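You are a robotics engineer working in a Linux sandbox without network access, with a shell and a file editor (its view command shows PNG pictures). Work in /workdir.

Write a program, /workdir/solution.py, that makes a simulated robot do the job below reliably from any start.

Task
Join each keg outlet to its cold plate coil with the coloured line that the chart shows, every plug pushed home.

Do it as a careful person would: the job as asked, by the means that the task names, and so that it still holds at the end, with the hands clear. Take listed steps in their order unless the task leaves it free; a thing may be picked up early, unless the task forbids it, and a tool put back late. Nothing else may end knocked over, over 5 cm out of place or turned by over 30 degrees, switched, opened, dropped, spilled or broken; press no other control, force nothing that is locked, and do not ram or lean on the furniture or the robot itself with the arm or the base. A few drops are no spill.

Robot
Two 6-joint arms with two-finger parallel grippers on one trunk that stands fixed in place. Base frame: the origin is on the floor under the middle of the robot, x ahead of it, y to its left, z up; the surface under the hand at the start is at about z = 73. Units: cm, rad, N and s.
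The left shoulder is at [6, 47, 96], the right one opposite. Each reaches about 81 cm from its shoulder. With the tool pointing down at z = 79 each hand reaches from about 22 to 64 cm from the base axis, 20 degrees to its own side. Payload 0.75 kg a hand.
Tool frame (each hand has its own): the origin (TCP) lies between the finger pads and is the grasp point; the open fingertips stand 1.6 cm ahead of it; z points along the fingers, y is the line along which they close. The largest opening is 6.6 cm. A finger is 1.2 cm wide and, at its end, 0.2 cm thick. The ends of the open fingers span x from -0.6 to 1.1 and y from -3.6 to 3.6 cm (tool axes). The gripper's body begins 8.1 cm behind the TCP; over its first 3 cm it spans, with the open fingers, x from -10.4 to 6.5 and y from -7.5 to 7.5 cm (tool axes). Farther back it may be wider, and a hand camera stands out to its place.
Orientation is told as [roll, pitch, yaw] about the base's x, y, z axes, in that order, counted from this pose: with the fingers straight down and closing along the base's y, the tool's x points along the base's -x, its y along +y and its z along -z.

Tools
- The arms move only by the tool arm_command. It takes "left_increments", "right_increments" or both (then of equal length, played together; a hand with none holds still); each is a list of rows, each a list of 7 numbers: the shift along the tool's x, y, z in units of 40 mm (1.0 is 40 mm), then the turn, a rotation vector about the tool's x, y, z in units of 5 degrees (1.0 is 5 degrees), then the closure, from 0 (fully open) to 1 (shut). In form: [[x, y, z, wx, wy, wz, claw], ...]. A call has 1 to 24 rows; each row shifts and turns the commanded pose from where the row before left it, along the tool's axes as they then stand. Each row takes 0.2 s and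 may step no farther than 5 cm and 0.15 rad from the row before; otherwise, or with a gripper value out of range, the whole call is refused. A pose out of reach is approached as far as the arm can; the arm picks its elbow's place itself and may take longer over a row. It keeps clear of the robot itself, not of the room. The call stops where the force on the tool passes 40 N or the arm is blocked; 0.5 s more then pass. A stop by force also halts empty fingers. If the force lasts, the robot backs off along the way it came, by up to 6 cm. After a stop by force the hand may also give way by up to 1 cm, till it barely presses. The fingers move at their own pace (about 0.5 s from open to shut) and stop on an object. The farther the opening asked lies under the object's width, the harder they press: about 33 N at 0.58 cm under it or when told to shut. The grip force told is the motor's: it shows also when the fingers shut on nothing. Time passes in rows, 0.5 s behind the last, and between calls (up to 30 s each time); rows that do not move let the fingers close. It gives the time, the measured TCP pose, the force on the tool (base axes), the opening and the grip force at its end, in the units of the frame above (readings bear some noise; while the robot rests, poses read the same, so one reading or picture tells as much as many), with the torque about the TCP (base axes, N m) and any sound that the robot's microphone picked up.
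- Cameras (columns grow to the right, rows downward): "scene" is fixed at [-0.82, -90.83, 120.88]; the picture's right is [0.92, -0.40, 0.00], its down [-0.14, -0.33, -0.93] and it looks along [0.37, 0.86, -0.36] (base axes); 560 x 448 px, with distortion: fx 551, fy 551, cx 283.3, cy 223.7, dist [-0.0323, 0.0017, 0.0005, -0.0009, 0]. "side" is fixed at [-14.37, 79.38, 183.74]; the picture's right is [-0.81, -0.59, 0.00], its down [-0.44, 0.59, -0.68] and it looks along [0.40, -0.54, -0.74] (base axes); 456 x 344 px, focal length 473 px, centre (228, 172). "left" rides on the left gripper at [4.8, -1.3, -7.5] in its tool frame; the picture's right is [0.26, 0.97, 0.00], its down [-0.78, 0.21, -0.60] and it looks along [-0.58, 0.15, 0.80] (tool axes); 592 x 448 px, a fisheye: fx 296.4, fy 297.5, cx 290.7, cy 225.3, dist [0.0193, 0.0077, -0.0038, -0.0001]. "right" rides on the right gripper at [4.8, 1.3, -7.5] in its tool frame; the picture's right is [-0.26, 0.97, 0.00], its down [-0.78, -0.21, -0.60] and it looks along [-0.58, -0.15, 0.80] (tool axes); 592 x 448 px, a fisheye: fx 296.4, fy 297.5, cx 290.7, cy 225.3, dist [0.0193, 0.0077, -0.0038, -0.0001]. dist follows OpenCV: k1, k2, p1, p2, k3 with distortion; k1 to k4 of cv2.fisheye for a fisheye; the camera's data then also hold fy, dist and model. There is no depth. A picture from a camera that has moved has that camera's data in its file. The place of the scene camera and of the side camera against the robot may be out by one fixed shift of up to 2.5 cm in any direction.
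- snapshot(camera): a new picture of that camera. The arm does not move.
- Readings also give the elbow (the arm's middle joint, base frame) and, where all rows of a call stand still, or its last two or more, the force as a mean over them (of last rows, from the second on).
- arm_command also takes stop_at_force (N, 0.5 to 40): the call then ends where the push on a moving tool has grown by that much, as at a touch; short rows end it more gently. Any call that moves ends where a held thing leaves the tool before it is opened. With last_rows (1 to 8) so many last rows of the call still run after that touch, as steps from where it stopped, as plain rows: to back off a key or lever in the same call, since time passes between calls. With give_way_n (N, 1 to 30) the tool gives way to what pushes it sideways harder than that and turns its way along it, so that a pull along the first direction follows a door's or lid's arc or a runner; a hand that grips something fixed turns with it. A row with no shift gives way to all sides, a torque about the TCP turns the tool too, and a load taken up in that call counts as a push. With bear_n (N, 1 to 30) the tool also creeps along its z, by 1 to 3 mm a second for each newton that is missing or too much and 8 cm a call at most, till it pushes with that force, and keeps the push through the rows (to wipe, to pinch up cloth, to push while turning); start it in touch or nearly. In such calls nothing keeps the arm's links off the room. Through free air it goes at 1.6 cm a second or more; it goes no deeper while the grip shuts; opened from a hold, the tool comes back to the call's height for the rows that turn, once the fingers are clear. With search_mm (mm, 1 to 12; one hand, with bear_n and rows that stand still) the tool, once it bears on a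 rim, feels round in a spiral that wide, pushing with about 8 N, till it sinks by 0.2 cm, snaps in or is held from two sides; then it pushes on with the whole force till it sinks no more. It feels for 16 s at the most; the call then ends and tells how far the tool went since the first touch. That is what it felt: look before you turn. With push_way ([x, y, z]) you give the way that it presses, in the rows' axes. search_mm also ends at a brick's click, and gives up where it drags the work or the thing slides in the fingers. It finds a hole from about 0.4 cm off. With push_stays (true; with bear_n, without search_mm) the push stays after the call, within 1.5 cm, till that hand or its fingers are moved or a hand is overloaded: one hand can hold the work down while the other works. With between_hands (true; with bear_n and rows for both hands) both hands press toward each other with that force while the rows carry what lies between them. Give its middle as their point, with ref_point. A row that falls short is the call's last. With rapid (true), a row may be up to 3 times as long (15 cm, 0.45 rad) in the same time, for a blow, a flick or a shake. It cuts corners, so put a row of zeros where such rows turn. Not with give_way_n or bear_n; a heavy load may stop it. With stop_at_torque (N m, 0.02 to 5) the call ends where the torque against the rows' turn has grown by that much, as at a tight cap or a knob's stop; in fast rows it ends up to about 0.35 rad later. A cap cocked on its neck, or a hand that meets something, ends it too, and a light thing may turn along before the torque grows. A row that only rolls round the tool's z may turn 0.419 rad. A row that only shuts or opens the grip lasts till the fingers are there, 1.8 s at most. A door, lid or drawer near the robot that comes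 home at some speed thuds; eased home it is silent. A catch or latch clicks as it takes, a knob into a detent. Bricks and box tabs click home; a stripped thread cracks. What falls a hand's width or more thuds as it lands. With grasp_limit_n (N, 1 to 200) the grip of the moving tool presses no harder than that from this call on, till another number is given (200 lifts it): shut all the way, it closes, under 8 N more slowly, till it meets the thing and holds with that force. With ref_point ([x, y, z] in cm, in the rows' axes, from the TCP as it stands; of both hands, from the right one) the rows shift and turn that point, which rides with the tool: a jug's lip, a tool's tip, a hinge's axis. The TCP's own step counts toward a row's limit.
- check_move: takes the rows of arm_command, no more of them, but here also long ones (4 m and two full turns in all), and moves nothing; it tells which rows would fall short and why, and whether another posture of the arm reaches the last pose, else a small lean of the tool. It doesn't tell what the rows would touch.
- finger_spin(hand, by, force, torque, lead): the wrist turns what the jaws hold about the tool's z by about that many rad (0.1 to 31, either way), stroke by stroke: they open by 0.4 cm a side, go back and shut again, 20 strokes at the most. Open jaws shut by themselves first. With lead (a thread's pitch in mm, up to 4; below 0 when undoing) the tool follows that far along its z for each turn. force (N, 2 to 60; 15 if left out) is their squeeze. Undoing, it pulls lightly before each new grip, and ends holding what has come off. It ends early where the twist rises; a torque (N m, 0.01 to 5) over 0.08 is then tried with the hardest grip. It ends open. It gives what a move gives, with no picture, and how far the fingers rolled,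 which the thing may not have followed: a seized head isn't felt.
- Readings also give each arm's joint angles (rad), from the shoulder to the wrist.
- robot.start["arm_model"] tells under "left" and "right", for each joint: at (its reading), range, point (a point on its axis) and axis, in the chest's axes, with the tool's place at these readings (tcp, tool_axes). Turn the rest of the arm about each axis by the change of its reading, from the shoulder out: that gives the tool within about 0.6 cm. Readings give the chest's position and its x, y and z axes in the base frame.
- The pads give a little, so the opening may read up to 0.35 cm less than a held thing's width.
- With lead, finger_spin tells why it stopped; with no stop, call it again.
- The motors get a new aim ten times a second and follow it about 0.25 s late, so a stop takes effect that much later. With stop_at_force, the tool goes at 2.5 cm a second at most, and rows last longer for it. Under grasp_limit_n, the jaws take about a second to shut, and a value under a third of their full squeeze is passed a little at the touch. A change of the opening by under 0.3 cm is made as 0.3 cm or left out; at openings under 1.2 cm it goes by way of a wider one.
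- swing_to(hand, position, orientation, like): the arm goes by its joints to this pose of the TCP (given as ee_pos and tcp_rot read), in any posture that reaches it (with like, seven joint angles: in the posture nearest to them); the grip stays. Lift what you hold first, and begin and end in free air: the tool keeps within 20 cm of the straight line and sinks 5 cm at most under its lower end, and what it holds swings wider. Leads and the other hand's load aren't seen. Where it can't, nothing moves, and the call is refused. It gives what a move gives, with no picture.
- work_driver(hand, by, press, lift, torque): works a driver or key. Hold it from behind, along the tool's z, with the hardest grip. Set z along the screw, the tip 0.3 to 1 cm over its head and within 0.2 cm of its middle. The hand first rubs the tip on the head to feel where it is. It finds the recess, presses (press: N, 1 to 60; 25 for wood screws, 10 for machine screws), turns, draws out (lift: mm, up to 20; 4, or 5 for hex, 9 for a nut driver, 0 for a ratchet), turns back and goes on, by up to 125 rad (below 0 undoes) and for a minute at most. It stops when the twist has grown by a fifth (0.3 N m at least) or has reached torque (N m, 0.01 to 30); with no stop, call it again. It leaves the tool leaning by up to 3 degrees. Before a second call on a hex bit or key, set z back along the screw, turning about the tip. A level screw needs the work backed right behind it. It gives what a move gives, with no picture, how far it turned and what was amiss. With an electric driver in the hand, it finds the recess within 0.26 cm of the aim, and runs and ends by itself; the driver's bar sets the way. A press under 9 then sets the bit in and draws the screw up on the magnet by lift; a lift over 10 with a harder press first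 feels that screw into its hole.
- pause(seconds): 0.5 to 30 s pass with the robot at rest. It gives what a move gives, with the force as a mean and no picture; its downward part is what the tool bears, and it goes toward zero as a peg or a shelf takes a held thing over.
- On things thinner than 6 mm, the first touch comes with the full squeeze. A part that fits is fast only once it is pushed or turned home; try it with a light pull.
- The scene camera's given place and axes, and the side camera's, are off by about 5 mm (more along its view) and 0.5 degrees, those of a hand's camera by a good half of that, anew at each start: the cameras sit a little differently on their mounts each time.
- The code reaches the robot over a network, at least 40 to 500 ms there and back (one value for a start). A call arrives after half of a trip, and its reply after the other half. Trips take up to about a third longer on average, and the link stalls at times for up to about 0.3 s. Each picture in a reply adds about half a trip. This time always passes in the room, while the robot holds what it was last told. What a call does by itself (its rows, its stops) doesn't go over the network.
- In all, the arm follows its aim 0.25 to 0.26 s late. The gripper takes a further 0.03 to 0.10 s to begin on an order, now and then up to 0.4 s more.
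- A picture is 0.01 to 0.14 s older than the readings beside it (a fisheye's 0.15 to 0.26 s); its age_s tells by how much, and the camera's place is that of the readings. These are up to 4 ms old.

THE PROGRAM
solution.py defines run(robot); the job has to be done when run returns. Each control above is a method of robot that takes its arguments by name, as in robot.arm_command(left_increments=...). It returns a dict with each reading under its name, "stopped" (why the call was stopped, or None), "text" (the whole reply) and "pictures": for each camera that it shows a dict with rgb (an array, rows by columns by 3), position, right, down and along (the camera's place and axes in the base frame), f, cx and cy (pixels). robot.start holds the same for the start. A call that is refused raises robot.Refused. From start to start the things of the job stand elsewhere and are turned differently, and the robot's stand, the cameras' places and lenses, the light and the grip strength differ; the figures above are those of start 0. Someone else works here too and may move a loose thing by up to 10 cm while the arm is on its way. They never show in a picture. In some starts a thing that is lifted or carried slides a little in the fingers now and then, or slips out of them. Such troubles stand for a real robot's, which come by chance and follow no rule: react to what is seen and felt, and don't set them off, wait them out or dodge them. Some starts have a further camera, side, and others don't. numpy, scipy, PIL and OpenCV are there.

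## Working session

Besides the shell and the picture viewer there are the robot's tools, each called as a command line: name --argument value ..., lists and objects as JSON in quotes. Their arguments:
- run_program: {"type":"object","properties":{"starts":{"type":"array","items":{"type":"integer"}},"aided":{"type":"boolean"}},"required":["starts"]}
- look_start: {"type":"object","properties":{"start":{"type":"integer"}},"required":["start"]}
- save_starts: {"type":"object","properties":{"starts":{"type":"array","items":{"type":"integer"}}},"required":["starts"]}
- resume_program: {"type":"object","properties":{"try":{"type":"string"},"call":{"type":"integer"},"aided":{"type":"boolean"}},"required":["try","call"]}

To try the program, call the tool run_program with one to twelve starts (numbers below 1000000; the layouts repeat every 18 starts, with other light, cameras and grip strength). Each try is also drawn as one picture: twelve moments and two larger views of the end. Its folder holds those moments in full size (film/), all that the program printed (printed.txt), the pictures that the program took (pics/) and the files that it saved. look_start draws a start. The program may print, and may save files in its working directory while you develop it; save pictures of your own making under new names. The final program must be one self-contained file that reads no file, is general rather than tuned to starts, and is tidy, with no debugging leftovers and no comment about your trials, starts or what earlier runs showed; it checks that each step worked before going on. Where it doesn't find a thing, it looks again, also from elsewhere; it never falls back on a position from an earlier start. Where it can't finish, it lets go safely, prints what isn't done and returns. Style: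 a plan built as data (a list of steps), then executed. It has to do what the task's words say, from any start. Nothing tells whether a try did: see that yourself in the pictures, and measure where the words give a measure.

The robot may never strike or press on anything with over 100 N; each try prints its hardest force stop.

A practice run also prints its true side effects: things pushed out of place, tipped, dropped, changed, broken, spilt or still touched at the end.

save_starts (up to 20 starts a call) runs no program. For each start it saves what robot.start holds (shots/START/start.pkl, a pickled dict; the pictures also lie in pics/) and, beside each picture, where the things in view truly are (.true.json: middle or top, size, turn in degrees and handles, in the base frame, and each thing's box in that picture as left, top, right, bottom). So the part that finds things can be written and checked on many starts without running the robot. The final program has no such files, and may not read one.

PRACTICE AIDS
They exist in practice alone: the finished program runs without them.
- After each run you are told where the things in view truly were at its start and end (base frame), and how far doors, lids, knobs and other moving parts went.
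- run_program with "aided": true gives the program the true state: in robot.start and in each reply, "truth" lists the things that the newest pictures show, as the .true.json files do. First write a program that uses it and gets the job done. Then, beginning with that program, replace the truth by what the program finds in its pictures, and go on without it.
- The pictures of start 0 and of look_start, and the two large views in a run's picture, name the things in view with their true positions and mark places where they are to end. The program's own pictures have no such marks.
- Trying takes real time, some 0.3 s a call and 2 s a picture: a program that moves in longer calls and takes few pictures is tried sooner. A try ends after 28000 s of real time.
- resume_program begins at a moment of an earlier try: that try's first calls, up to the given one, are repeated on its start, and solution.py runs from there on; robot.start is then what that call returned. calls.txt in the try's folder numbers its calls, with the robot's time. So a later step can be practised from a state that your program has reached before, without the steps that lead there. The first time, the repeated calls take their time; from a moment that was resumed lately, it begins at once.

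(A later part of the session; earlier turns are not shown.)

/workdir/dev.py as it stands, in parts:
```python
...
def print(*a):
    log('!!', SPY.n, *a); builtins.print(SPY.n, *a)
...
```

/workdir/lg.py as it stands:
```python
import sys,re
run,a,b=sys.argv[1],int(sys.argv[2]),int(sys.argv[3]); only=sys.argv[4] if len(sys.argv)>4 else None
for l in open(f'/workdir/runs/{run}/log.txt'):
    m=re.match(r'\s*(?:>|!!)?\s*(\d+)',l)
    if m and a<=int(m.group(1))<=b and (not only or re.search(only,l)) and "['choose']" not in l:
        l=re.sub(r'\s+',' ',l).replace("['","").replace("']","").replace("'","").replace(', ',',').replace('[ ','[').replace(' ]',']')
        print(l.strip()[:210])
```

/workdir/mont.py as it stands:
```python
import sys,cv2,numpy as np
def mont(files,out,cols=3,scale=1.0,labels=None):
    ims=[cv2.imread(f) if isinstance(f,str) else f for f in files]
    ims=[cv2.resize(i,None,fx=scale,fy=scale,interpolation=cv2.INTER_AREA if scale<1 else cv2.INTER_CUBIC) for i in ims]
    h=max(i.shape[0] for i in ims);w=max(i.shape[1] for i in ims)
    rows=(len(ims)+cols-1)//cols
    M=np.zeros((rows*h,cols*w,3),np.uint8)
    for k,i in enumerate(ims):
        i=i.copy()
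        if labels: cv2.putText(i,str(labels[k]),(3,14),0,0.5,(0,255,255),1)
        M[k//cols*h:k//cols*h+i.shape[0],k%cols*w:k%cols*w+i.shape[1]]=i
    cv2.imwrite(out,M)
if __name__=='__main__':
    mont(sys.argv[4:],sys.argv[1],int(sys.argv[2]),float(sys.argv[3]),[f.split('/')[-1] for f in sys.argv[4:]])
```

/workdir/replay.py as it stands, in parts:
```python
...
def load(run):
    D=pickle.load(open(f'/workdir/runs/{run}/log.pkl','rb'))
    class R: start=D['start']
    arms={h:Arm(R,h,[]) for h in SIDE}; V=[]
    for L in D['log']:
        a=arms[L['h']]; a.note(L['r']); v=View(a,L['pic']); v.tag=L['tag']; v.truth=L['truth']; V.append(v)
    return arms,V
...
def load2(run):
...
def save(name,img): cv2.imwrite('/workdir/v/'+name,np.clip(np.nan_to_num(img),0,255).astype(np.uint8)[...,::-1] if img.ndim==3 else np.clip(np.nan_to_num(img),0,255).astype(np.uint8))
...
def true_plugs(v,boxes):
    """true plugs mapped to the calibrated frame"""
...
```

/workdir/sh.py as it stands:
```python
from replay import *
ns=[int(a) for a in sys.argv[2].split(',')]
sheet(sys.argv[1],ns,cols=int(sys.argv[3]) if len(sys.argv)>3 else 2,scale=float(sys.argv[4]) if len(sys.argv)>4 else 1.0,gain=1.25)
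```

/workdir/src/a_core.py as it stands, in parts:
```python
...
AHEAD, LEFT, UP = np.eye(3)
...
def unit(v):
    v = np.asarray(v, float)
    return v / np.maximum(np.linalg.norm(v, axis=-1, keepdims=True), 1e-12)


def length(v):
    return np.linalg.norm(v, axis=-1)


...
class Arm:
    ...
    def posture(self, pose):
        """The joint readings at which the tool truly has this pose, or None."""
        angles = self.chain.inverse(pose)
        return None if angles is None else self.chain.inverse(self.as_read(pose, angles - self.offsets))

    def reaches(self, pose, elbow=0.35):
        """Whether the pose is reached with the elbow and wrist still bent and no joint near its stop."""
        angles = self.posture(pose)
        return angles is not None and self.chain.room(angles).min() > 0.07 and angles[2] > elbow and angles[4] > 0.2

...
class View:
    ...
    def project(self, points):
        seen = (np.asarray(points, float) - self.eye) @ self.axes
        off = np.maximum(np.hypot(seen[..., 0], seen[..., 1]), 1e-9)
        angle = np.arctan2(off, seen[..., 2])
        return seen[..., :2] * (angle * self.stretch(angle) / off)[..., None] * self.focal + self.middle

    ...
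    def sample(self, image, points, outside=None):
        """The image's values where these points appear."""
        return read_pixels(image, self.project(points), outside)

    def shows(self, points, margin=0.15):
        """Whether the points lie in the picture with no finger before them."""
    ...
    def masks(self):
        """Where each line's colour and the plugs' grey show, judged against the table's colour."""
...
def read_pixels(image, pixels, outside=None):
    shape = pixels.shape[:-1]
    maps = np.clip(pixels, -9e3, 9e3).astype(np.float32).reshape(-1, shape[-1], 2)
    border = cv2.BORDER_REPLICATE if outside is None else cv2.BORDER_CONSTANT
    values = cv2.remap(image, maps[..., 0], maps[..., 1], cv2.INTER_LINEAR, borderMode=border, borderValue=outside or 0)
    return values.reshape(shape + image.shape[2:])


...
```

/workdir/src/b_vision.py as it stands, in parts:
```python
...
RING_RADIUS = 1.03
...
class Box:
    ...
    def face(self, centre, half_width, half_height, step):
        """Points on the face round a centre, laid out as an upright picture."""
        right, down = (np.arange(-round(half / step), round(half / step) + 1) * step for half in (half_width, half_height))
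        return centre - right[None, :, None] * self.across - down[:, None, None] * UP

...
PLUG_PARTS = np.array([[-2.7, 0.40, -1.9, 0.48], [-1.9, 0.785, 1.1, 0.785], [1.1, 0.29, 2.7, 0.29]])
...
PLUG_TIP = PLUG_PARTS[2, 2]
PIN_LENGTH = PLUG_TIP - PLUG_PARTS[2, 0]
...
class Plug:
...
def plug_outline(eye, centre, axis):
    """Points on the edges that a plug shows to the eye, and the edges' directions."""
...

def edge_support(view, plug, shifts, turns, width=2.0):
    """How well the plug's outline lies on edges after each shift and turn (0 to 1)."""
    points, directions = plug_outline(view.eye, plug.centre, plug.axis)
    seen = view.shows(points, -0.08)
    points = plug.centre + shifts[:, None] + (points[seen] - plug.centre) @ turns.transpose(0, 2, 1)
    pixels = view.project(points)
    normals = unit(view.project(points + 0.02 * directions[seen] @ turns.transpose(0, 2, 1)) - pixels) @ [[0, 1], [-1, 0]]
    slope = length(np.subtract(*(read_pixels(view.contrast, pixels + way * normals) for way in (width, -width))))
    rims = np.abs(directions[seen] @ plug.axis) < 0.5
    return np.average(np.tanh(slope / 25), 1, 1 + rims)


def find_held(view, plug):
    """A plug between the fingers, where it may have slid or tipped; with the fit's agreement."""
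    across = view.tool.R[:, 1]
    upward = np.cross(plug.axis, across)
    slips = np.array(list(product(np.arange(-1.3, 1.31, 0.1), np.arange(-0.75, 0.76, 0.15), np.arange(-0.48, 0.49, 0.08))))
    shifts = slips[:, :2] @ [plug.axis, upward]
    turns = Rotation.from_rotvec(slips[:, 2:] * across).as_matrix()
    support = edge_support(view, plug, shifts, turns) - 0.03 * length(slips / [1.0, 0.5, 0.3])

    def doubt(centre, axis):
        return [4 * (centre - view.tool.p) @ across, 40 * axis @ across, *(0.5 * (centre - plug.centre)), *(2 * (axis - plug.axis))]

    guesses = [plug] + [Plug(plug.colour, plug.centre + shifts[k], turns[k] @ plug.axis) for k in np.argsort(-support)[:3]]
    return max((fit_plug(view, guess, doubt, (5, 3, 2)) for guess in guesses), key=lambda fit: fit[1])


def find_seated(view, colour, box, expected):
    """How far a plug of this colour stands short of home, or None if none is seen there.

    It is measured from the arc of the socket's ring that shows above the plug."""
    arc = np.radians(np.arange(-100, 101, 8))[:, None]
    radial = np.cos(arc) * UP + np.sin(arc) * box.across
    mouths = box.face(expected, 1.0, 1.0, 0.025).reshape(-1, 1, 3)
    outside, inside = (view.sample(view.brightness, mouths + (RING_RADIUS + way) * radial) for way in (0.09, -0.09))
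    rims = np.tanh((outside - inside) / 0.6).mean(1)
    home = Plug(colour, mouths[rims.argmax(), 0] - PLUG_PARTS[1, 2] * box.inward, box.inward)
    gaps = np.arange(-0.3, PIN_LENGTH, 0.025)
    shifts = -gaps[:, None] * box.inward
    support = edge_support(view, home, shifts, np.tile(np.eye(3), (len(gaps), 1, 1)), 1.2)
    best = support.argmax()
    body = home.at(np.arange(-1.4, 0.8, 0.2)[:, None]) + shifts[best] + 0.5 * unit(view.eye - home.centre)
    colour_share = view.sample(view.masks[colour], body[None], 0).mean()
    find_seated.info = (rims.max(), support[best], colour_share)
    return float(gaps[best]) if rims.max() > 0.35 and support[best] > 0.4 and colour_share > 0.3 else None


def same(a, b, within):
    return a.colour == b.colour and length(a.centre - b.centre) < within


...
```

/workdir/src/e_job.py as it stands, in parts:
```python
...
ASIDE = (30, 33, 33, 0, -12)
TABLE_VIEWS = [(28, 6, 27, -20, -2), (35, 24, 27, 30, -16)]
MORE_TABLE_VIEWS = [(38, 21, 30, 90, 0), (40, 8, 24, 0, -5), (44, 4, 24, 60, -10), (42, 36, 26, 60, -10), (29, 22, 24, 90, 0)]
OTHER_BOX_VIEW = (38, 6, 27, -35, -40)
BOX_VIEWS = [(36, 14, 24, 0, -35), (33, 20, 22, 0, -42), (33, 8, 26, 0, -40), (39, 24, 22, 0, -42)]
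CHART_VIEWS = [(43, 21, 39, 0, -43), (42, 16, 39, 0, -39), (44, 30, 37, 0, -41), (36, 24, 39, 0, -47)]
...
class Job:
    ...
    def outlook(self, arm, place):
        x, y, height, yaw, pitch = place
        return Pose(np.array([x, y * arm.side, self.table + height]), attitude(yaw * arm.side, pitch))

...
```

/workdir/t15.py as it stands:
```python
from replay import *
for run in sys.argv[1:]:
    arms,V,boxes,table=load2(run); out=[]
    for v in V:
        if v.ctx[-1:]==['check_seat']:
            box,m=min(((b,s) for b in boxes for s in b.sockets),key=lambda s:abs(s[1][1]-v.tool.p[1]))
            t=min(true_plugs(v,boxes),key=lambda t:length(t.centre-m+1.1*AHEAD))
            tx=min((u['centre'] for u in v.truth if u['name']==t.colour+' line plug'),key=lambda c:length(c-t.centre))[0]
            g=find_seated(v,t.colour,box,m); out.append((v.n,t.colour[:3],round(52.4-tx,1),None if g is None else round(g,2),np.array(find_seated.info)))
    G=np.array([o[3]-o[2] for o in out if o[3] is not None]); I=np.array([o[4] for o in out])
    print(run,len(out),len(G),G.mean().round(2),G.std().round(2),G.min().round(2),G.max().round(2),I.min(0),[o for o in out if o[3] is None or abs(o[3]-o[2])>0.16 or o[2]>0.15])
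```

```bash
cd /workdir && python t15.py 018_start3 018_start5; python lg.py 018_start5 405 470 | cut -c1-230; grep -n "check_seat (<black" runs/018_start5/log.txt | cut -c1-150;  grep -n "inspect (<black" runs/018_start5/log.txt | cut -c1-150
```

```text
018_start3 32 32 -0.1 0.15 -0.62 0.03 [0.81 0.45 1.  ] [(83, 'blu', 0.6, 0.58, array([0.92, 0.71, 1.  ])), (101, 'blu', 0.4, 0.4, array([0.93, 0.76, 1.  ])), (177, 'blu', 0.5, 0.45, array([0.83, 0.79, 1.  ])), (235, 'bla', 0.6, -0.02, array([0.93, 0.45, 1.  ])), (253, 'bla', 0.0, -0.3, array([0.95, 0.59, 1.  ])), (317, 'bla', 0.5, 0.03, array([0.82, 0.49, 1.  ])), (335, 'bla', 0.0, -0.25, array([0.85, 0.57, 1.  ])), (378, 'gre', 0.6, 0.45, array([0.81, 0.73, 1.  ])), (451, 'gre', 0.6, 0.63, array([0.94, 0.72, 1.  ])), (511, 'yel', 0.6, 0.43, array([0.82, 0.78, 1.  ])), (574, 'yel', 0.6, 0.6, array([0.94, 0.74, 1.  ])), (637, 'ora', 0.6, 0.48, array([0.81, 0.79, 1.  ])), (697, 'ora', 0.5, 0.45, array([0.94, 0.75, 1.  ])), (722, 'bla', 0.0, -0.3, array([0.95, 0.52, 1.  ])), (731, 'bla', 0.0, -0.22, array([0.86, 0.54, 1.  ]))]
018_start5 27 26 -0.11 0.24 -0.97 0.05 [0.9  0.39 0.99] [(66, 'blu', 0.7, 0.7, array([0.92, 0.74, 1.  ])), (124, 'gre', 0.7, 0.68, array([0.9 , 0.73, 1.  ])), (203, 'gre', 0.6, 0.63, array([0.96, 0.65, 1.  ])), (262, 'yel', 0.7, 0.7, array([0.94, 0.74, 1.  ])), (322, 'yel', 0.7, 0.65, array([0.9 , 0.78, 1.  ])), (402, 'bla', 0.7, -0.27, array([0.95, 0.45, 0.99])), (422, 'bla', 0.0, -0.3, array([0.96, 0.5 , 1.  ])), (643, 'bla', 0.5, -0.3, array([0.92, 0.46, 1.  ])), (660, 'bla', 0.0, -0.25, array([0.92, 0.57, 1.  ])), (702, 'ora', 0.7, 0.68, array([0.95, 0.7 , 1.  ])), (789, 'ora', 0.7, 0.7, array([0.91, 0.73, 1.  ])), (812, 'bla', 0.1, None, array([0.97, 0.39, 1.  ])), (821, 'bla', 0.0, -0.17, array([0.93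, 0.55, 1.  ]))]
405 664.2 reseat l [51.55,9.34,79.13] F [-2.6 2.4 1.1] w 2.95 [(black,[51.7,9.6,77.5],91)]
406 665.9 reseat l [52.0,9.02,78.3] F [-1.1 0.9 0.8] w 2.95 [(black,[51.7,9.6,77.5],91)]
407 667.3 reseat l [52.05,9.16,78.29] F [-3.1 2.6 3.] w 1.44 [(black,[51.7,9.5,77.4],92)]
408 669.9 push_home l [52.09,9.17,78.29] F [-8.8 0.7 -0.7] w 1.44 [(black,[51.8,9.5,77.4],91)]
409 671.9 push_home l [52.13,9.17,78.28] F [-12.4 -0.2 -3.] w 1.44 [(black,[51.8,9.5,77.4],92)]
410 673.6 push_home l [52.25,9.18,78.27] F [-15. -1.7 -1.6] w 1.44 [(black,[51.9,9.5,77.4],92)]
411 675.2 push_home l [52.32,9.18,78.27] F [-18.6 -0.1 1.4] w 1.44 [(black,[52.0,9.5,77.4],92)]
412 680.6 push_home l [52.69,9.19,78.24] F [-16.9 -5.5 0.6] w 1.44 [(black,[52.4,9.5,77.4],92)] heard: snap
413 682.2 push_home l [52.69,9.19,78.25] F [-15.6 -1.9 0.4] w 1.44 [(black,[52.4,9.5,77.4],92)]
414 683.7 push_home l [52.69,9.19,78.25] F [-16.4 0.5 -0.6] w 1.44 [(black,[52.4,9.5,77.4],92)]
415 686.9 ease l [52.69,9.18,78.27] F [-6.2 4.8 3.7] w 1.44 [(black,[52.4,9.5,77.4],92)]
416 688.1 ease l [52.67,9.19,78.28] F [-2.3 1.8 0.7] w 1.44 [(black,[52.4,9.5,77.4],91)]
417 689.3 ease l [52.67,9.19,78.29] F [0.4 -0.9 1.] w 1.44 [(black,[52.4,9.5,77.4],92)]
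> 417 ease () -> None
> 417 push_home (<black L2>) -> True
418 690.7 let_go l [52.53,9.5,78.15] F [-1.4 1.2 0.8] w 2.83 [(black,[52.4,9.5,77.4],92)]
419 691.9 let_go l [52.17,9.85,78.81] F [3.2 -4. -0.5] w 2.83 [(black,[52.4,9.5,77.5],90)]
420 693.5 let_go l [51.28,9.5,85.28] F [3.2 -3.4 -1.2] w 2.83 []
> 420 let_go () -> None
> 420 reseat (<black L2>) -> True
421 694.7 check_seat l [51.29,9.42,85.71] F [-0.8 1. -1.] w 5.04 []
> 422 find_seated (view422) -> -0.30
> 422 check_seat (<black L2>) -> -0.30
> 422 inspect (<black L2>) -> None
423 697.8 [] l [35.89,24.5,100.53] F [1.8 -1.8 0.4] w 5.04 []
> 431 loose_plugs () -> (orange[22.91 -34.49 73.57] ax[-0.01 -1. -0.01] 0.90,orange[25. 26.41 73.56] ax[0.04 1. -0.01] 0.90,black[50.34 -31.44 73.56] ax[0.67 -0.74 -0.] 0.59)
> 434 loose_plugs () -> (orange[22.91 -34.49 73.57] ax[-0.01 -1. -0.01] 0.90,orange[25. 26.41 73.56] ax[0.04 1. -0.01] 0.90,black[50.34 -31.44 73.56] ax[0.67 -0.74 -0.] 0.59)
> 437 loose_plugs () -> (orange[22.91 -34.49 73.57] ax[-0.01 -1. -0.01] 0.90,orange[25. 26.41 73.56] ax[0.04 1. -0.01] 0.90,black[50.34 -31.44 73.56] ax[0.67 -0.74 -0.] 0.59)
> 440 loose_plugs () -> (orange[22.91 -34.49 73.57] ax[-0.01 -1. -0.01] 0.90,orange[25. 26.41 73.56] ax[0.04 1. -0.01] 0.90,blue[41.8 12.9 73.57] ax[0.47 0.88 -0.02] 0.72,black[50.34 -31.44 73.56] ax[0.67 -0.74
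> 440 choose () -> (<blue R4>,G(cost 11.2 left [41.4 12.16 74.48] z[0.15 0.27 -0.95] open 2.4 cord False direct True blue[41.8 12.9 73.57] ax[0.47 0.88 -0.02] 0.72))
441 737.2 [] r [30.5,-32.42,106.28] F [1.6 0.7 -0.1] w 6.6 []
442 740.8 aim_grasp l [42.09,12.33,82.31] F [0.1 0.4 1.] w 4.5 []
> 443 aim_grasp (<blue R4>) -> G(cost 12.0 left [41.33 12.17 74.48] z[0.14 0.27 -0.95] open 2.4 cord False direct True blue[41.68 12.84 73.77] ax[0.46 0.88 -0.09] 0.86)
444 743.7 touch_down l [41.96,12.47,77.64] F [0.2 -1.2 1.6] w 2.41 []
445 744.7 touch_down l [41.94,12.52,76.59] F [-0.4 0.1 0.7] w 2.41 [(blue,[42.3,13.3,73.8],89)]
446 745.5 touch_down l [41.94,12.54,75.78] F [-1.1 2.5 2.] w 2.39 [(blue,[42.4,13.4,73.8],91)]
447 746.8 touch_down l [42.04,12.49,75.61] F [-0.5 0.4 5.7] w 2.41 [(blue,[42.4,13.4,73.8],91)] ["stopped in row 3 (left hand): the force on the tool changed by as much as was asked; the commanded pose now lies
448 748.5 touch_down l [42.08,12.45,75.6] F [0.8 -0.5 6.] w 2.43 [(blue,[42.4,13.4,73.8],91)] ["stopped in row 5 (left hand): the force on the tool changed by as much as was asked; the commanded pose now lies o
> 448 touch_down () -> 0.71
449 749.9 pick l [42.07,12.46,75.61] F [2.3 -2.4 3.8] w 1.46 [(blue,[42.2,13.4,73.9],93)]
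450 751.1 pick l [41.8,12.52,78.08] F [2.9 -3. -3.2] w 1.46 [(blue,[41.9,13.4,76.3],92)]
> 450 pick () -> blue[-0.17 0. 1.56] ax[-0.92 -0. 0.4] 0.00
451 755.9 line_up l [45.69,1.01,80.83] F [1.6 4.4 3.] w 1.46 [(blue,[46.9,1.0,79.8],139)]
452 757.5 line_up l [46.29,0.29,78.21] F [0. 8.1 3.3] w 1.46 [(blue,[47.6,0.2,77.0],107)]
> 453 find_held (view453) -> (blue[47.05 -0.21 76.78] ax[0.96 0.09 0.27] 0.00,0.67)
> 453 sight (<blue R4>) -> (blue[-0.43 0.07 1.59] ax[-0.99 -0.02 0.12] 0.00,None)
!! 453 Trouble with the blue line in keg outlet 5 from the left: the plug has tipped in the fingers.
454 759.2 recover l [42.38,1.56,77.34] F [10.2 2.6 -0.5] w 1.46 [(blue,[43.7,1.2,75.5],66)]
455 761.3 recover l [41.89,0.67,77.3] F [9.8 7.7 3.1] w 1.46 [(blue,[43.3,0.3,75.5],68)]
456 762.7 let_go l [38.12,-2.0,77.2] F [7.8 5.8 2.6] w 2.78 []
457 763.9 let_go l [35.83,-2.2,77.97] F [1.3 -3.2 -1.9] w 2.76 []
458 765.5 let_go l [36.54,-0.56,83.85] F [1.6 -2.5 -1.7] w 2.76 []
> 458 let_go () -> None
> 458 recover () -> None
459 768.7 [] l [35.36,24.76,100.33] F [1.1 -1.1 -0.1] w 2.76 []
> 467 loose_plugs () -> (orange[22.82 -34.47 73.56] ax[-0.03 -1. -0.01] 0.93,orange[25.03 26.38 73.56] ax[0.04 1. -0.01] 0.86,black[48. -30.78 73.56] ax[0.72 -0.69 -0.] 0.81,blue[41.47 3.98 73.56] ax[0.65 -0.76
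> 467 choose () -> (<blue R4>,G(cost 11.2 left [40.92 4.63 74.48] z[0.2 -0.24 -0.95] open 2.4 cord False direct True blue[41.47 3.98 73.56] ax[0.65 -0.76 -0.] 0.70))
468 784.3 [] r [30.29,-32.39,106.65] F [1.8 1.2 1.] w 6.6 []
469 788.1 aim_grasp l [41.81,4.91,82.61] F [0.7 -0.4 0.8] w 4.45 []
!! 470 Trouble with the blue line in keg outlet 5 from the left: the plug is not where it was seen.
> 470 recover () -> None
484:> 402 check_seat (<black L2>) -> -0.27
509:> 422 check_seat (<black L2>) -> -0.30
733:> 643 check_seat (<black R3>) -> -0.30
755:> 660 check_seat (<black R3>) -> -0.25
941:> 812 check_seat (<black L2>) -> inf
958:> 821 check_seat (<black R3>) -> -0.17
510:> 422 inspect (<black L2>) -> None
756:> 660 inspect (<black R3>) -> None
942:> 812 inspect (<black L2>) -> None
959:> 821 inspect (<black R3>) -> None
```

```bash
cd /workdir && python sh.py 018_start5 443,453,470,402,422,812 3 0.85
```

```text
(no output)
```

View /workdir/v/a.png

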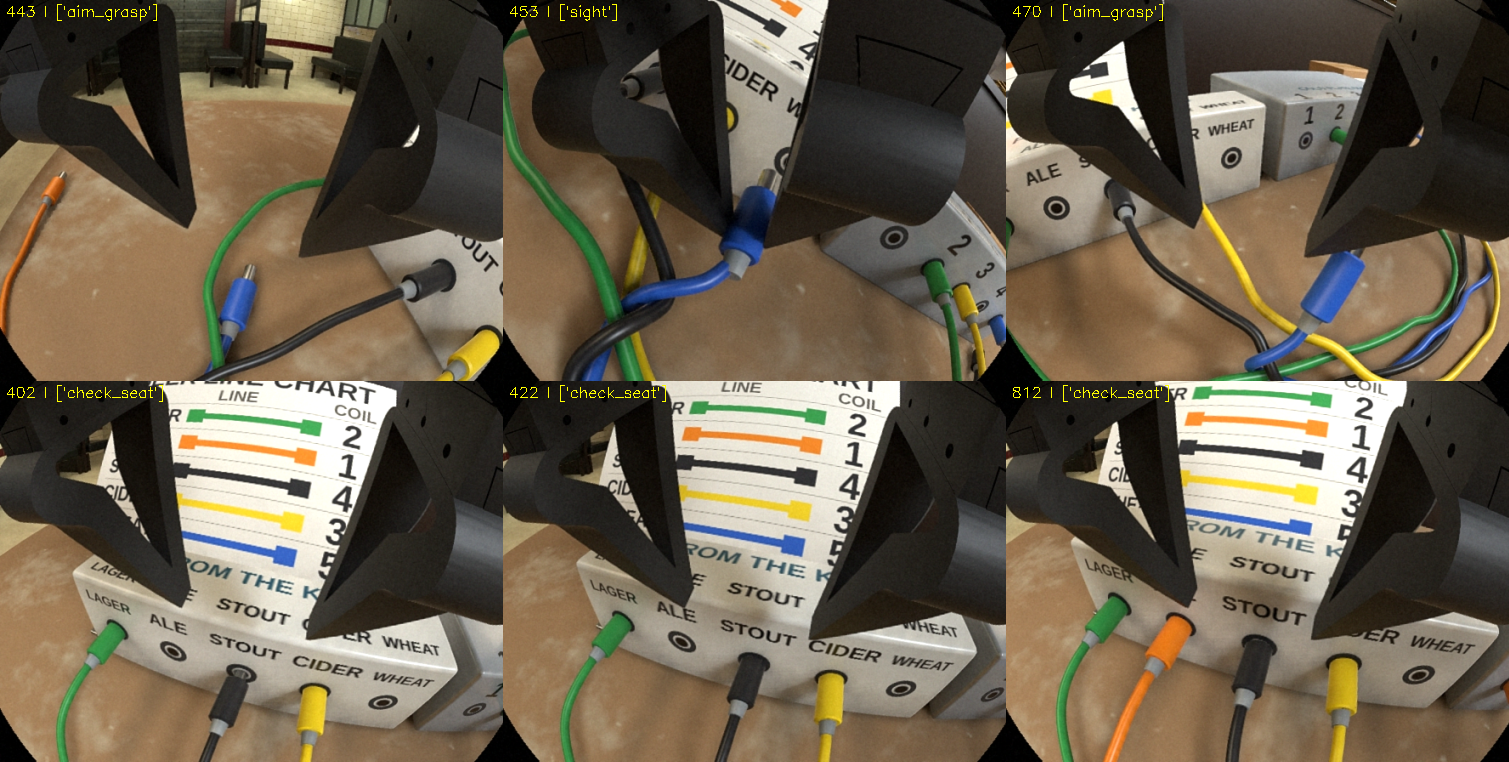

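```bash
cd /workdir && python lg.py 018_start5 20 400 '> \d+ (choose|loose_plugs)' | cut -c1-330 | head -30
cat > t16.py <<'EOF'
from replay import *
run=sys.argv[1]; ns=[int(a) for a in sys.argv[2].split(',')]
arms,V,boxes,table=load2(run); ims=[]
for v in V:
    if v.n in ns:
        box,m=min(((b,s) for b in boxes for s in b.sockets),key=lambda s:abs(s[1][1]-v.tool.p[1]))
        t=min(true_plugs(v,boxes),key=lambda t:length(t.centre-m+1.1*AHEAD))
        tx=min((u['centre'] for u in v.truth if u['name']==t.colour+' line plug'),key=lambda c:length(c-t.centre))[0]
        arc = np.radians(np.arange(-100, 101, 8))[:, None]
        radial = np.cos(arc) * UP + np.sin(arc) * box.across
        mouths = box.face(m, 1.0, 1.0, 0.025).reshape(-1, 1, 3)
        outside, inside = (v.sample(v.brightness, mouths + (RING_RADIUS + way) * radial) for way in (0.09, -0.09))
        rims = np.tanh((outside - inside) / 0.6).mean(1); mo=mouths[rims.argmax(),0]
        p=Plug(t.colour,mo-(1.1+52.4-tx)*box.inward,box.inward)
        S=6; c=v.project(p.centre).astype(int); x0,y0=c[0]-40,c[1]-50
        im=cv2.resize(np.clip(v.rgb[max(y0,0):y0+100,x0:x0+80]*1.4,0,255).astype(np.uint8),None,fx=S,fy=S,interpolation=cv2.INTER_CUBIC)
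        for q in v.project(np.vstack([plug_outline(v.eye,p.centre,p.axis)[0],mo+RING_RADIUS*radial])): cv2.circle(im,tuple(np.round((q-[x0,y0]+0.5)*S).astype(int)),1,(255,0,255),-1)
        ims.append(im[::-1,::-1]); print(v.n,mo-m,tx)
save('a.png',np.hstack(ims))
EOF
python t16.py 018_start5 402,422,262
```

```text
> 29 loose_plugs () -> (green[35.41 22.89 73.54] ax[0.02 1. -0.] 0.98,black[48.98 27.81 73.56] ax[0.04 1. -0.01] 0.93,blue[51.43 19.53 73.56] ax[0.3 0.95 -0.01] 0.93,orange[22.9 -34.43 73.57] ax[-0.03 -1. -0.02
> 37 loose_plugs () -> (black[49. 27.82 73.56] ax[0.07 1. -0.01] 0.94,green[34.64 -37.83 73.56] ax[-0.01 -1. -0.01] 0.90,blue[51.41 19.49 73.56] ax[0.29 0.96 -0.01] 0.90,orange[22.92 -34.44 73.57] ax[-0.03 -1. 
> 37 choose () -> (<blue R4>,G(cost 0.0 right [46.66 -39.41 74.48] z[0.04 -0.31 -0.95] open 3.0 cord False direct True blue[46.78 -40.24 73.56] ax[0.14 -0.99 -0.01] 0.84))
> 94 loose_plugs () -> (blue[50.23 18.39 73.56] ax[0.23 0.97 -0.01] 0.96,green[34.6 -37.82 73.56] ax[-0. -1. -0.01] 0.93,yellow[29.23 37.18 73.56] ax[0.04 1. -0.01] 0.90,orange[22.89 -34.42 73.56] ax[-0.04 -1. 
> 94 choose () -> (<green R1>,G(cost 0.0 right [34.6 -36.98 74.48] z[-0. -0.31 -0.95] open 3.0 cord False direct True green[34.6 -37.82 73.56] ax[-0. -1. -0.01] 0.93))
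> 150 loose_plugs () -> (green[37.95 27.6 73.56] ax[0.48 0.88 -0.01] 0.91,orange[22.86 -34.42 73.57] ax[-0.03 -1. -0.01] 0.93,blue[50.18 18.34 73.56] ax[0.21 0.98 -0.] 0.90,orange[25. 26.46 73.56] ax[0.04 1. -0
> 150 choose () -> (<green L0>,G(cost 0.0 left [37.55 26.86 74.48] z[0.15 0.27 -0.95] open 3.0 cord False direct True green[37.95 27.6 73.56] ax[0.48 0.88 -0.01] 0.91))
> 231 loose_plugs () -> (orange[22.9 -34.43 73.57] ax[-0.04 -1. -0.02] 0.89,yellow[29.22 37.14 73.56] ax[0.05 1. -0.02] 0.88,yellow[27.15 -23.71 73.56] ax[-0.01 -1. -0.] 0.86,black[49.26 26.44 73.56] ax[0.1 0.9
> 232 choose () -> (<yellow L3>,G(cost 0.0 left [29.17 36.3 74.48] z[0.02 0.31 -0.95] open 3.0 cord False direct True yellow[29.22 37.14 73.56] ax[0.05 1. -0.02] 0.88))
> 291 loose_plugs () -> (orange[22.87 -34.48 73.56] ax[-0.03 -1. -0.01] 0.93,orange[25.01 26.4 73.56] ax[0.04 1. -0.01] 0.89,black[49.3 26.42 73.56] ax[0.11 0.99 -0.] 0.87,yellow[28.31 -37.08 73.56] ax[0.45 -0.
> 292 choose () -> (<yellow R2>,G(cost 0.0 right [27.93 -36.32 74.48] z[0.14 -0.28 -0.95] open 3.0 cord False direct True yellow[28.31 -37.08 73.56] ax[0.45 -0.89 -0.01] 0.84))
> 349 loose_plugs () -> (orange[22.86 -34.48 73.57] ax[-0.02 -1. -0.01] 0.93,black[49.23 26.43 73.56] ax[0.07 1. -0.01] 0.89,orange[24.96 26.43 73.56] ax[0.04 1. -0.01] 0.87,blue[50.17 18.26 73.55] ax[0.22 0.97
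> 350 choose () -> (<black L2>,G(cost 3.9 left [49.21 26.09 74.47] z[-0.02 -0.22 -0.97] open 3.0 cord False direct False black[49.23 26.43 73.56] ax[0.07 1. -0.01] 0.89))
> 373 loose_plugs () -> (blue[42.86 22.28 73.56] ax[0.08 1. -0.] 0.92,orange[22.91 -34.45 73.57] ax[-0.02 -1. -0.02] 0.93,black[40.9 30.12 73.56] ax[-0.03 1. -0.01] 0.86,orange[24.99 26.48 73.56] ax[0.05 1. -0.
> 373 choose () -> (<black L2>,G(cost 0.0 left [40.92 29.28 74.48] z[-0.01 0.31 -0.95] open 3.0 cord False direct True black[40.9 30.12 73.56] ax[-0.03 1. -0.01] 0.86))
262 [-0.   -0.02  0.12] 51.7
402 [-0.   -0.05  0.15] 51.7
422 [-0.   -0.07  0.17] 52.4
```

View /workdir/v/a.png

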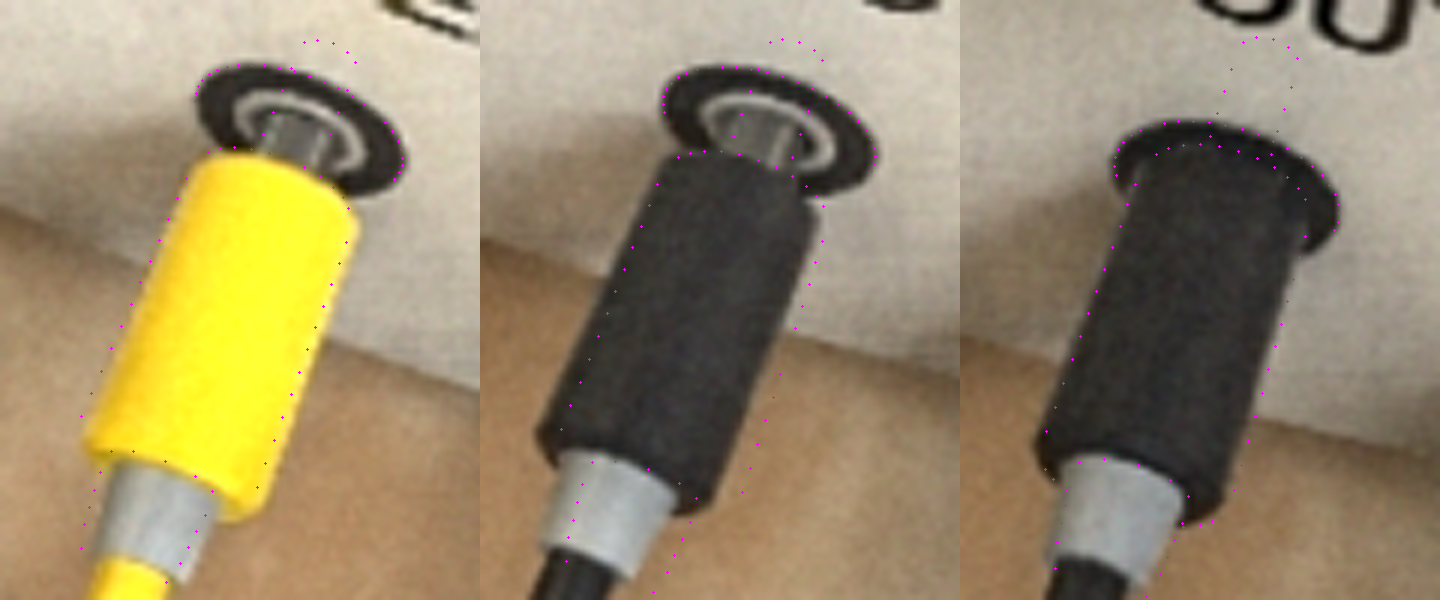

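```bash
cd /workdir && python - <<'EOF'
import re
p='src/b_vision.py'; s=open(p).read()
old=s[s.index('def edge_support('):s.index('def find_held(')]
new='''def edge_support(view, plug, shifts, turns, width=2.0, front=PLUG_TIP + 0.1):
    """How well the plug's outline, as far as front, lies on edges after each shift and turn (0 to 1)."""
    points, directions = plug_outline(view.eye, plug.centre, plug.axis)
    seen = view.shows(points, -0.08) & ((points - plug.centre) @ plug.axis < front)
    points = plug.centre + shifts[:, None] + (points[seen] - plug.centre) @ turns.transpose(0, 2, 1)
    pixels = view.project(points)
    normals = unit(view.project(points + 0.02 * directions[seen] @ turns.transpose(0, 2, 1)) - pixels) @ [[0, 1], [-1, 0]]
    slope = length(np.subtract(*(read_pixels(view.contrast, pixels + way * normals) for way in (width, -width))))
    weights = 1 + (np.abs(directions[seen] @ plug.axis) < 0.5)
    return np.tanh(slope / 25) @ weights / max(weights.sum(), 20)


'''
s=s.replace(old,new)
old=s[s.index("    home = Plug(colour, mouths[rims.argmax(), 0]"):s.index('def same(')]
new='''    mouth = mouths[rims.argmax(), 0]
    home = Plug(colour, mouth - PLUG_PARTS[1, 2] * box.inward, box.inward)
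    gaps, yaws = np.array(list(product(np.arange(-0.3, PIN_LENGTH, 0.04), np.arange(-0.15, 0.16, 0.015)))).T
    turns = Rotation.from_rotvec(yaws[:, None] * UP).as_matrix()
    centres = mouth - (PLUG_PARTS[1, 2] + gaps[:, None]) * (turns @ box.inward)
    support = edge_support(view, home, centres - home.centre, turns, 1.2, front=PLUG_PARTS[1, 2])
    best = support.argmax()
    body = centres[best] + np.arange(-1.4, 0.8, 0.2)[:, None] * box.inward + 0.5 * unit(view.eye - mouth)
    colour_share = view.sample(view.masks[colour], body[None], 0).mean()
    find_seated.info = (rims.max(), support[best], colour_share)
    return float(gaps[best]) if rims.max() > 0.35 and support[best] > 0.4 and colour_share > 0.3 else None


'''
s=s.replace(old,new)
open(p,'w').write(s)
EOF
python t15.py 018_start3 018_start5 017_start0 017_start3 017_start7 | sed 's/array//g' | cut -c1-900
```

```text
018_start3 32 32 -0.05 0.09 -0.3 0.06 [0.81 0.58 1.  ] [(83, 'blu', 0.6, 0.66, ([0.92, 0.93, 1.  ])), (101, 'blu', 0.4, 0.38, ([0.93, 0.93, 1.  ])), (177, 'blu', 0.5, 0.5, ([0.83, 0.9 , 1.  ])), (235, 'bla', 0.6, 0.66, ([0.93, 0.68, 1.  ])), (253, 'bla', 0.0, -0.3, ([0.95, 0.64, 1.  ])), (317, 'bla', 0.5, 0.5, ([0.82, 0.6 , 1.  ])), (335, 'bla', 0.0, -0.18, ([0.85, 0.63, 1.  ])), (378, 'gre', 0.6, 0.5, ([0.81, 0.9 , 1.  ])), (451, 'gre', 0.6, 0.66, ([0.94, 0.93, 1.  ])), (511, 'yel', 0.6, 0.46, ([0.82, 0.89, 1.  ])), (574, 'yel', 0.6, 0.58, ([0.94, 0.9 , 1.  ])), (637, 'ora', 0.6, 0.5, ([0.81, 0.92, 1.  ])), (697, 'ora', 0.5, 0.46, ([0.94, 0.89, 1.  ])), (722, 'bla', 0.0, -0.3, ([0.95, 0.59, 1.  ])), (731, 'bla', 0.0, -0.18, ([0.86, 0.58, 1.  ]))]
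018_start5 27 27 -0.05 0.07 -0.3 0.02 [0.9  0.56 1.  ] [(66, 'blu', 0.7, 0.7, ([0.92, 0.88, 1.  ])), (124, 'gre', 0.7, 0.66, ([0.9, 0.9, 1. ])), (203, 'gre', 0.6, 0.58, ([0.96, 0.92, 1.  ])), (262, 'yel', 0.7, 0.66, ([0.94, 0.93, 1.  ])), (322, 'yel', 0.7, 0.66, ([0.9 , 0.91, 1.  ])), (402, 'bla', 0.7, 0.7, ([0.95, 0.67, 1.  ])), (422, 'bla', 0.0, -0.3, ([0.96, 0.57, 1.  ])), (643, 'bla', 0.5, 0.5, ([0.92, 0.61, 1.  ])), (660, 'bla', 0.0, -0.18, ([0.92, 0.59, 1.  ])), (702, 'ora', 0.7, 0.66, ([0.95, 0.87, 1.  ])), (789, 'ora', 0.7, 0.7, ([0.91, 0.85, 1.  ]))]
017_start0 20 20 -0.11 0.05 -0.22 -0.02 [0.86 0.58 1.  ] [(89, 'bla', 0.0, -0.18, ([0.96, 0.69, 1.  ])), (135, 'bla', 0.0, -0.22, ([0.88, 0.67, 1.  ])), (651, 'bla', 0.0, -0.18, ([0.89, 0.58, 1.  ]))]
017_start3 22 19 -0.07 0.1 -0.3 0.02 [0.1  0.37 0.  ] [(162, 'bla', 0.0, -0.18, ([0.94, 0.7 , 1.  ])), (231, 'bla', 0.0, -0.3, ([0.85, 0.54, 1.  ])), (519, 'bla', 0.0, -0.3, ([0.95, 0.61, 1.  ])), (528, 'bla', 0.0, -0.26, ([0.85, 0.56, 1.  ])), (536, 'blu', 0.0, None, ([0.1 , 0.37, 0.  ])), (538, 'blu', 0.0, None, ([0.14, 0.46, 0.1 ])), (540, 'blu', 0.0, None, ([0.11, 0.38, 0.01]))]
017_start7 31 31 -0.05 0.08 -0.3 0.06 [0.79 0.52 1.  ] [(64, 'bla', 0.0, -0.18, ([0.89, 0.61, 1.  ])), (610, 'bla', 0.0, -0.3, ([0.91, 0.57, 1.  ])), (790, 'bla', 0.0, -0.3, ([0.91, 0.59, 1.  ]))]
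```

```bash
cd /workdir && sed -i 's/turns, 1.2, front=PLUG_PARTS\[1, 2\])/turns, 1.2, front=0.8)/' src/b_vision.py && python t15.py 018_start3 018_start5 017_start0 017_start3 017_start7 | sed 's/array//g' | cut -c1-900; python lg.py 017_start3 530 545 '^>'; python sh.py 017_start3 536,538,540 3 0.7
```

```text
018_start3 32 32 -0.04 0.06 -0.18 0.06 [0.81 0.71 1.  ] [(83, 'blu', 0.6, 0.66, ([0.92, 0.91, 1.  ])), (101, 'blu', 0.4, 0.42, ([0.93, 0.91, 1.  ])), (177, 'blu', 0.5, 0.46, ([0.83, 0.87, 1.  ])), (235, 'bla', 0.6, 0.66, ([0.93, 0.81, 1.  ])), (317, 'bla', 0.5, 0.46, ([0.82, 0.77, 1.  ])), (378, 'gre', 0.6, 0.5, ([0.81, 0.87, 1.  ])), (451, 'gre', 0.6, 0.66, ([0.94, 0.91, 1.  ])), (511, 'yel', 0.6, 0.42, ([0.82, 0.86, 1.  ])), (574, 'yel', 0.6, 0.58, ([0.94, 0.86, 1.  ])), (637, 'ora', 0.6, 0.5, ([0.81, 0.88, 1.  ])), (697, 'ora', 0.5, 0.46, ([0.94, 0.85, 1.  ]))]
018_start5 27 27 -0.05 0.04 -0.14 0.02 [0.9  0.67 1.  ] [(66, 'blu', 0.7, 0.7, ([0.92, 0.84, 1.  ])), (124, 'gre', 0.7, 0.66, ([0.9 , 0.88, 1.  ])), (203, 'gre', 0.6, 0.58, ([0.96, 0.89, 1.  ])), (262, 'yel', 0.7, 0.66, ([0.94, 0.9 , 1.  ])), (322, 'yel', 0.7, 0.66, ([0.9 , 0.87, 1.  ])), (402, 'bla', 0.7, 0.7, ([0.95, 0.78, 1.  ])), (643, 'bla', 0.5, 0.46, ([0.92, 0.77, 1.  ])), (702, 'ora', 0.7, 0.66, ([0.95, 0.83, 1.  ])), (789, 'ora', 0.7, 0.66, ([0.91, 0.79, 1.  ]))]
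017_start0 20 20 -0.13 0.05 -0.2 -0.04 [0.86 0.71 1.  ] [(420, 'gre', 0.0, -0.18, ([0.88, 0.85, 1.  ])), (542, 'ora', 0.0, -0.18, ([0.87, 0.83, 1.  ])), (637, 'yel', 0.0, -0.18, ([0.88, 0.86, 1.  ])), (653, 'yel', 0.0, -0.18, ([0.88, 0.89, 1.  ])), (655, 'gre', 0.0, -0.18, ([0.89, 0.86, 1.  ])), (657, 'ora', 0.0, -0.18, ([0.88, 0.79, 1.  ])), (659, 'blu', 0.1, -0.1, ([0.94, 0.84, 1.  ]))]
017_start3 22 19 -0.04 0.05 -0.18 0.02 [0.1  0.33 0.  ] [(420, 'yel', 0.0, -0.18, ([0.93, 0.87, 1.  ])), (536, 'blu', 0.0, None, ([0.1 , 0.33, 0.  ])), (538, 'blu', 0.0, None, ([0.14, 0.38, 0.1 ])), (540, 'blu', 0.0, None, ([0.11, 0.36, 0.  ]))]
017_start7 31 31 -0.03 0.05 -0.14 0.06 [0.79 0.7  1.  ] []
> 530 find_seated (view530) -> 0.10
> 530 check_seat (<yellow R2>) -> 0.10
> 530 inspect (<yellow R2>) -> None
> 532 find_seated (view532) -> 0.05
> 532 check_seat (<green R1>) -> 0.05
> 532 inspect (<green R1>) -> None
> 534 find_seated (view534) -> 0.05
> 534 check_seat (<orange R0>) -> 0.05
> 534 inspect (<orange R0>) -> None
> 536 find_seated (view536) -> None
> 538 find_seated (view538) -> None
> 540 find_seated (view540) -> None
> 540 check_seat (<blue R4>) -> None
> 540 inspect (<blue R4>) -> None
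> 541 recover () -> None
> 542 recover () -> None
```

View /workdir/v/a.png

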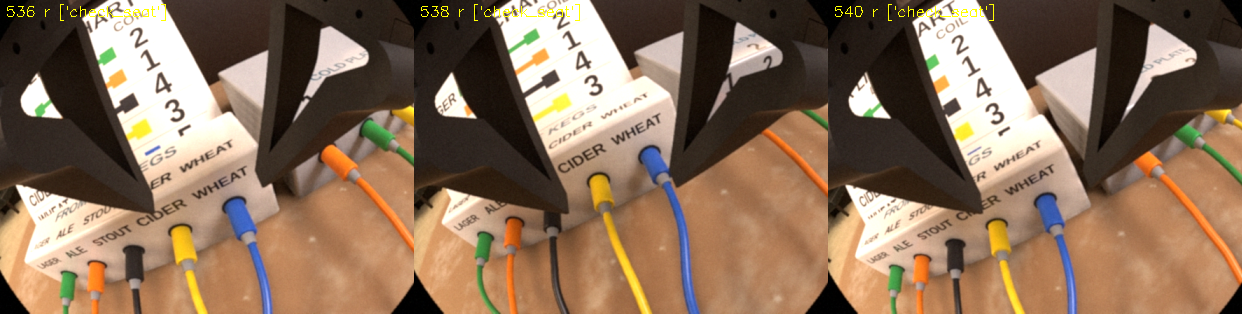

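```bash
cd /workdir && sed -i 's/mouths = box.face(expected, 1.0, 1.0, 0.025)/mouths = box.face(expected, 1.9, 1.5, 0.03)/' src/b_vision.py && python t15.py 017_start3 018_start5 | sed 's/array//g' | cut -c1-500
cat > t17.py <<'EOF'
from replay import *
exec(open('/workdir/src/e_job.py').read())
for s in (0,1,5,7,11,16):
    S=pickle.load(open(f'/workdir/shots/{s}/start.pkl','rb'))
    class R: start=S
    j=Job(R)
    print(s,[[int(a.reaches(j.outlook(a,p),0.2)) for p in [ASIDE,*TABLE_VIEWS,*MORE_TABLE_VIEWS,OTHER_BOX_VIEW,*BOX_VIEWS,*CHART_VIEWS]] for a in j.arms], S['chest position'], j.arms[0].chain.points[:2].ravel())
for p in [(44,4,24,60,-10),(42,8,22,60,-10),(40,6,22,60,-10),(40,8,24,60,-10),(40,8,24,90,0),(42,10,22,90,0),(42,10,22,-60,0),(42,20,22,-90,0),(40,30,24,-90,0),(42,14,22,30,-15),(40,8,24,30,-15)]:
    a=j.arms[0]; q=a.posture(j.outlook(a,p)); print(p,q)
EOF
python t17.py; cat cov.py
```

```text
017_start3 22 20 -0.05 0.08 -0.3 0.02 [0.12 0.33 0.  ] [(420, 'yel', 0.0, -0.18, ([0.92, 0.87, 1.  ])), (536, 'blu', 0.0, None, ([0.12, 0.33, 0.  ])), (538, 'blu', 0.0, -0.3, ([0.68, 0.53, 0.82])), (540, 'blu', 0.0, None, ([0.12, 0.36, 0.  ]))]
018_start5 27 27 -0.05 0.03 -0.14 0.02 [0.9  0.66 1.  ] [(66, 'blu', 0.7, 0.66, ([0.91, 0.84, 1.  ])), (124, 'gre', 0.7, 0.66, ([0.9 , 0.87, 1.  ])), (203, 'gre', 0.6, 0.58, ([0.96, 0.9 , 1.  ])), (262, 'yel', 0.7, 0.66, ([0.94, 0.9 , 1.  ])), (322, 'yel', 0.7, 0.66, ([0.9 , 0.87, 1.  ])), (402, 'bla', 0.7, 0.66, ([0.95, 0.77, 1.  ])), (643, 'bla', 0.5, 0.46, ([0.91, 0.76, 1.  ])), (702, 'ora', 0.7, 0.66, ([0.95, 0.83, 1.  ])), (789, 'ora', 0.7, 0.66, ([0.91, 0.79, 1.  ]))]
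0 [[1, 1, 1, 1, 1, 0, 1, 1, 1, 1, 1, 1, 1, 1, 1, 1, 1], [1, 1, 1, 1, 1, 0, 1, 1, 1, 1, 1, 1, 1, 1, 1, 1, 1]] [-0.0, -0.01, 95.98] [ 6.   46.99 91.17  6.   46.99 95.98]
1 [[1, 1, 1, 1, 1, 0, 1, 1, 1, 1, 1, 1, 1, 1, 1, 1, 1], [1, 1, 1, 1, 1, 0, 1, 1, 1, 1, 1, 1, 1, 1, 1, 1, 1]] [-0.0, -0.01, 96.0] [ 6.   46.99 91.19  6.   46.99 96.  ]
5 [[1, 1, 1, 1, 1, 0, 1, 1, 1, 1, 1, 1, 1, 1, 1, 1, 1], [1, 1, 1, 1, 1, 0, 1, 1, 1, 1, 1, 1, 1, 1, 1, 1, 1]] [-0.0, 0.0, 96.01] [ 6.   47.   91.21  6.   47.   96.01]
7 [[1, 1, 1, 1, 1, 0, 1, 1, 1, 1, 1, 1, 1, 1, 1, 1, 1], [1, 1, 1, 1, 1, 0, 1, 1, 1, 1, 1, 1, 1, 1, 1, 1, 1]] [0.0, -0.0, 96.0] [ 6.  47.  91.2  6.  47.  96. ]
11 [[1, 1, 1, 1, 1, 0, 1, 1, 1, 1, 1, 1, 1, 1, 1, 1, 1], [1, 1, 1, 1, 1, 0, 1, 1, 1, 1, 1, 1, 1, 1, 1, 1, 1]] [0.02, 0.02, 95.99] [ 6.02 47.02 91.19  6.02 47.02 95.99]
16 [[1, 1, 1, 1, 1, 0, 1, 1, 1, 1, 1, 1, 1, 1, 1, 1, 1], [1, 1, 1, 1, 1, 0, 1, 1, 1, 1, 1, 1, 1, 1, 1, 1, 1]] [0.01, 0.01, 96.01] [ 6.01 47.01 91.21  6.01 47.01 96.01]
(44, 4, 24, 60, -10) None
(42, 8, 22, 60, -10) [ 0.89  0.72  0.85 -0.16  1.63  1.93]
(40, 6, 22, 60, -10) [ 0.94  0.74  0.82 -0.16  1.66  1.98]
(40, 8, 24, 60, -10) [ 0.92  0.65  0.9  -0.16  1.65  1.95]
(40, 8, 24, 90, 0) [0.85 0.59 0.99 0.   1.55 2.42]
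(42, 10, 22, 90, 0) [0.8  0.59 1.06 0.   1.48 2.37]
(42, 10, 22, -60, 0) [ 0.8   0.59  1.06 -0.    1.49 -0.25]
(42, 20, 22, -90, 0) [ 0.64  0.35  1.46 -0.    1.33 -0.93]
(40, 30, 24, -90, 0) [ 0.46  0.11  1.74 -0.    1.29 -1.11]
(42, 14, 22, 30, -15) [ 0.85  0.44  1.34 -0.26  1.31  1.43]
(40, 8, 24, 30, -15) [ 0.95  0.56  1.07 -0.26  1.49  1.5 ]
from replay import *
import copy
arms,V,boxes,table=load2('017_start7')
a=arms['left']; a.offsets[:]=0; a.mount_error[:]=0; v0=[v for v in V if v.arm is a][0]
spots=grid(np.arange(21,57,1.),np.arange(-48,48.1,1.),73.8)
ok=np.ones(spots.shape[:2],bool)
for b in (Box(np.array([53.5,14.5,77.5]),0,5),Box(np.array([53.5,-14.5,77.5]),0,5)): ok&=b.distance(spots)>0.8
BX=[Box(np.array([53.5,14.5,77.5]),0,5),Box(np.array([53.5,-14.5,77.5]),0,5)]
def q(pl):
    x,y,h,yaw,pitch=pl; v=copy.copy(v0); v.width=6.6; v.reading=Pose(np.array([x,y,73.+h]),attitude(yaw,pitch)); v.place()
    s=in_sight(v,spots,BX)
    for d in (2.7*LEFT,-2.7*LEFT,1.5*AHEAD,-1.5*AHEAD): s&=v.shows(spots+d)
    d=length(spots-v.eye); el=(v.eye[2]-73.8)/d
    Q=s*np.clip((66-d)/26,0,1)*np.clip(el/0.65,0,1)
    return np.maximum(Q,Q[:,::-1]),v.reading
C=[]
for pl in product((27,31,35,39,43),(6,12,18,24,30),(26,30,34,38),(-90,-60,-30,0,30,60,90),(-24,-16,-8,0)):
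    Q,pose=q(pl)
    if Q[ok].mean()>0.3: C.append((pl,Q[ok].astype(np.float32),pose))
print(len(C)); M=np.array([c[1] for c in C]); res=[]
for i in range(len(C)):
    s=np.sqrt(np.maximum(M[i],M)).mean(1); j=s.argmax(); res.append((s[j],min(i,j),max(i,j)))
n=0
for s,i,j in sorted(set(res),reverse=True):
    if all(a.reaches(C[k][2],0.6) for k in (i,j)):
        print(round(s,3),C[i][0],C[j][0],(np.maximum(M[i],M[j])==0).mean().round(3)); n+=1
        if n>7: break
o=np.maximum(q((30,25,33,0,-12))[0],q((38,21,30,90,0))[0])[ok]; print(np.sqrt(o).mean(),(o==0).mean())
```

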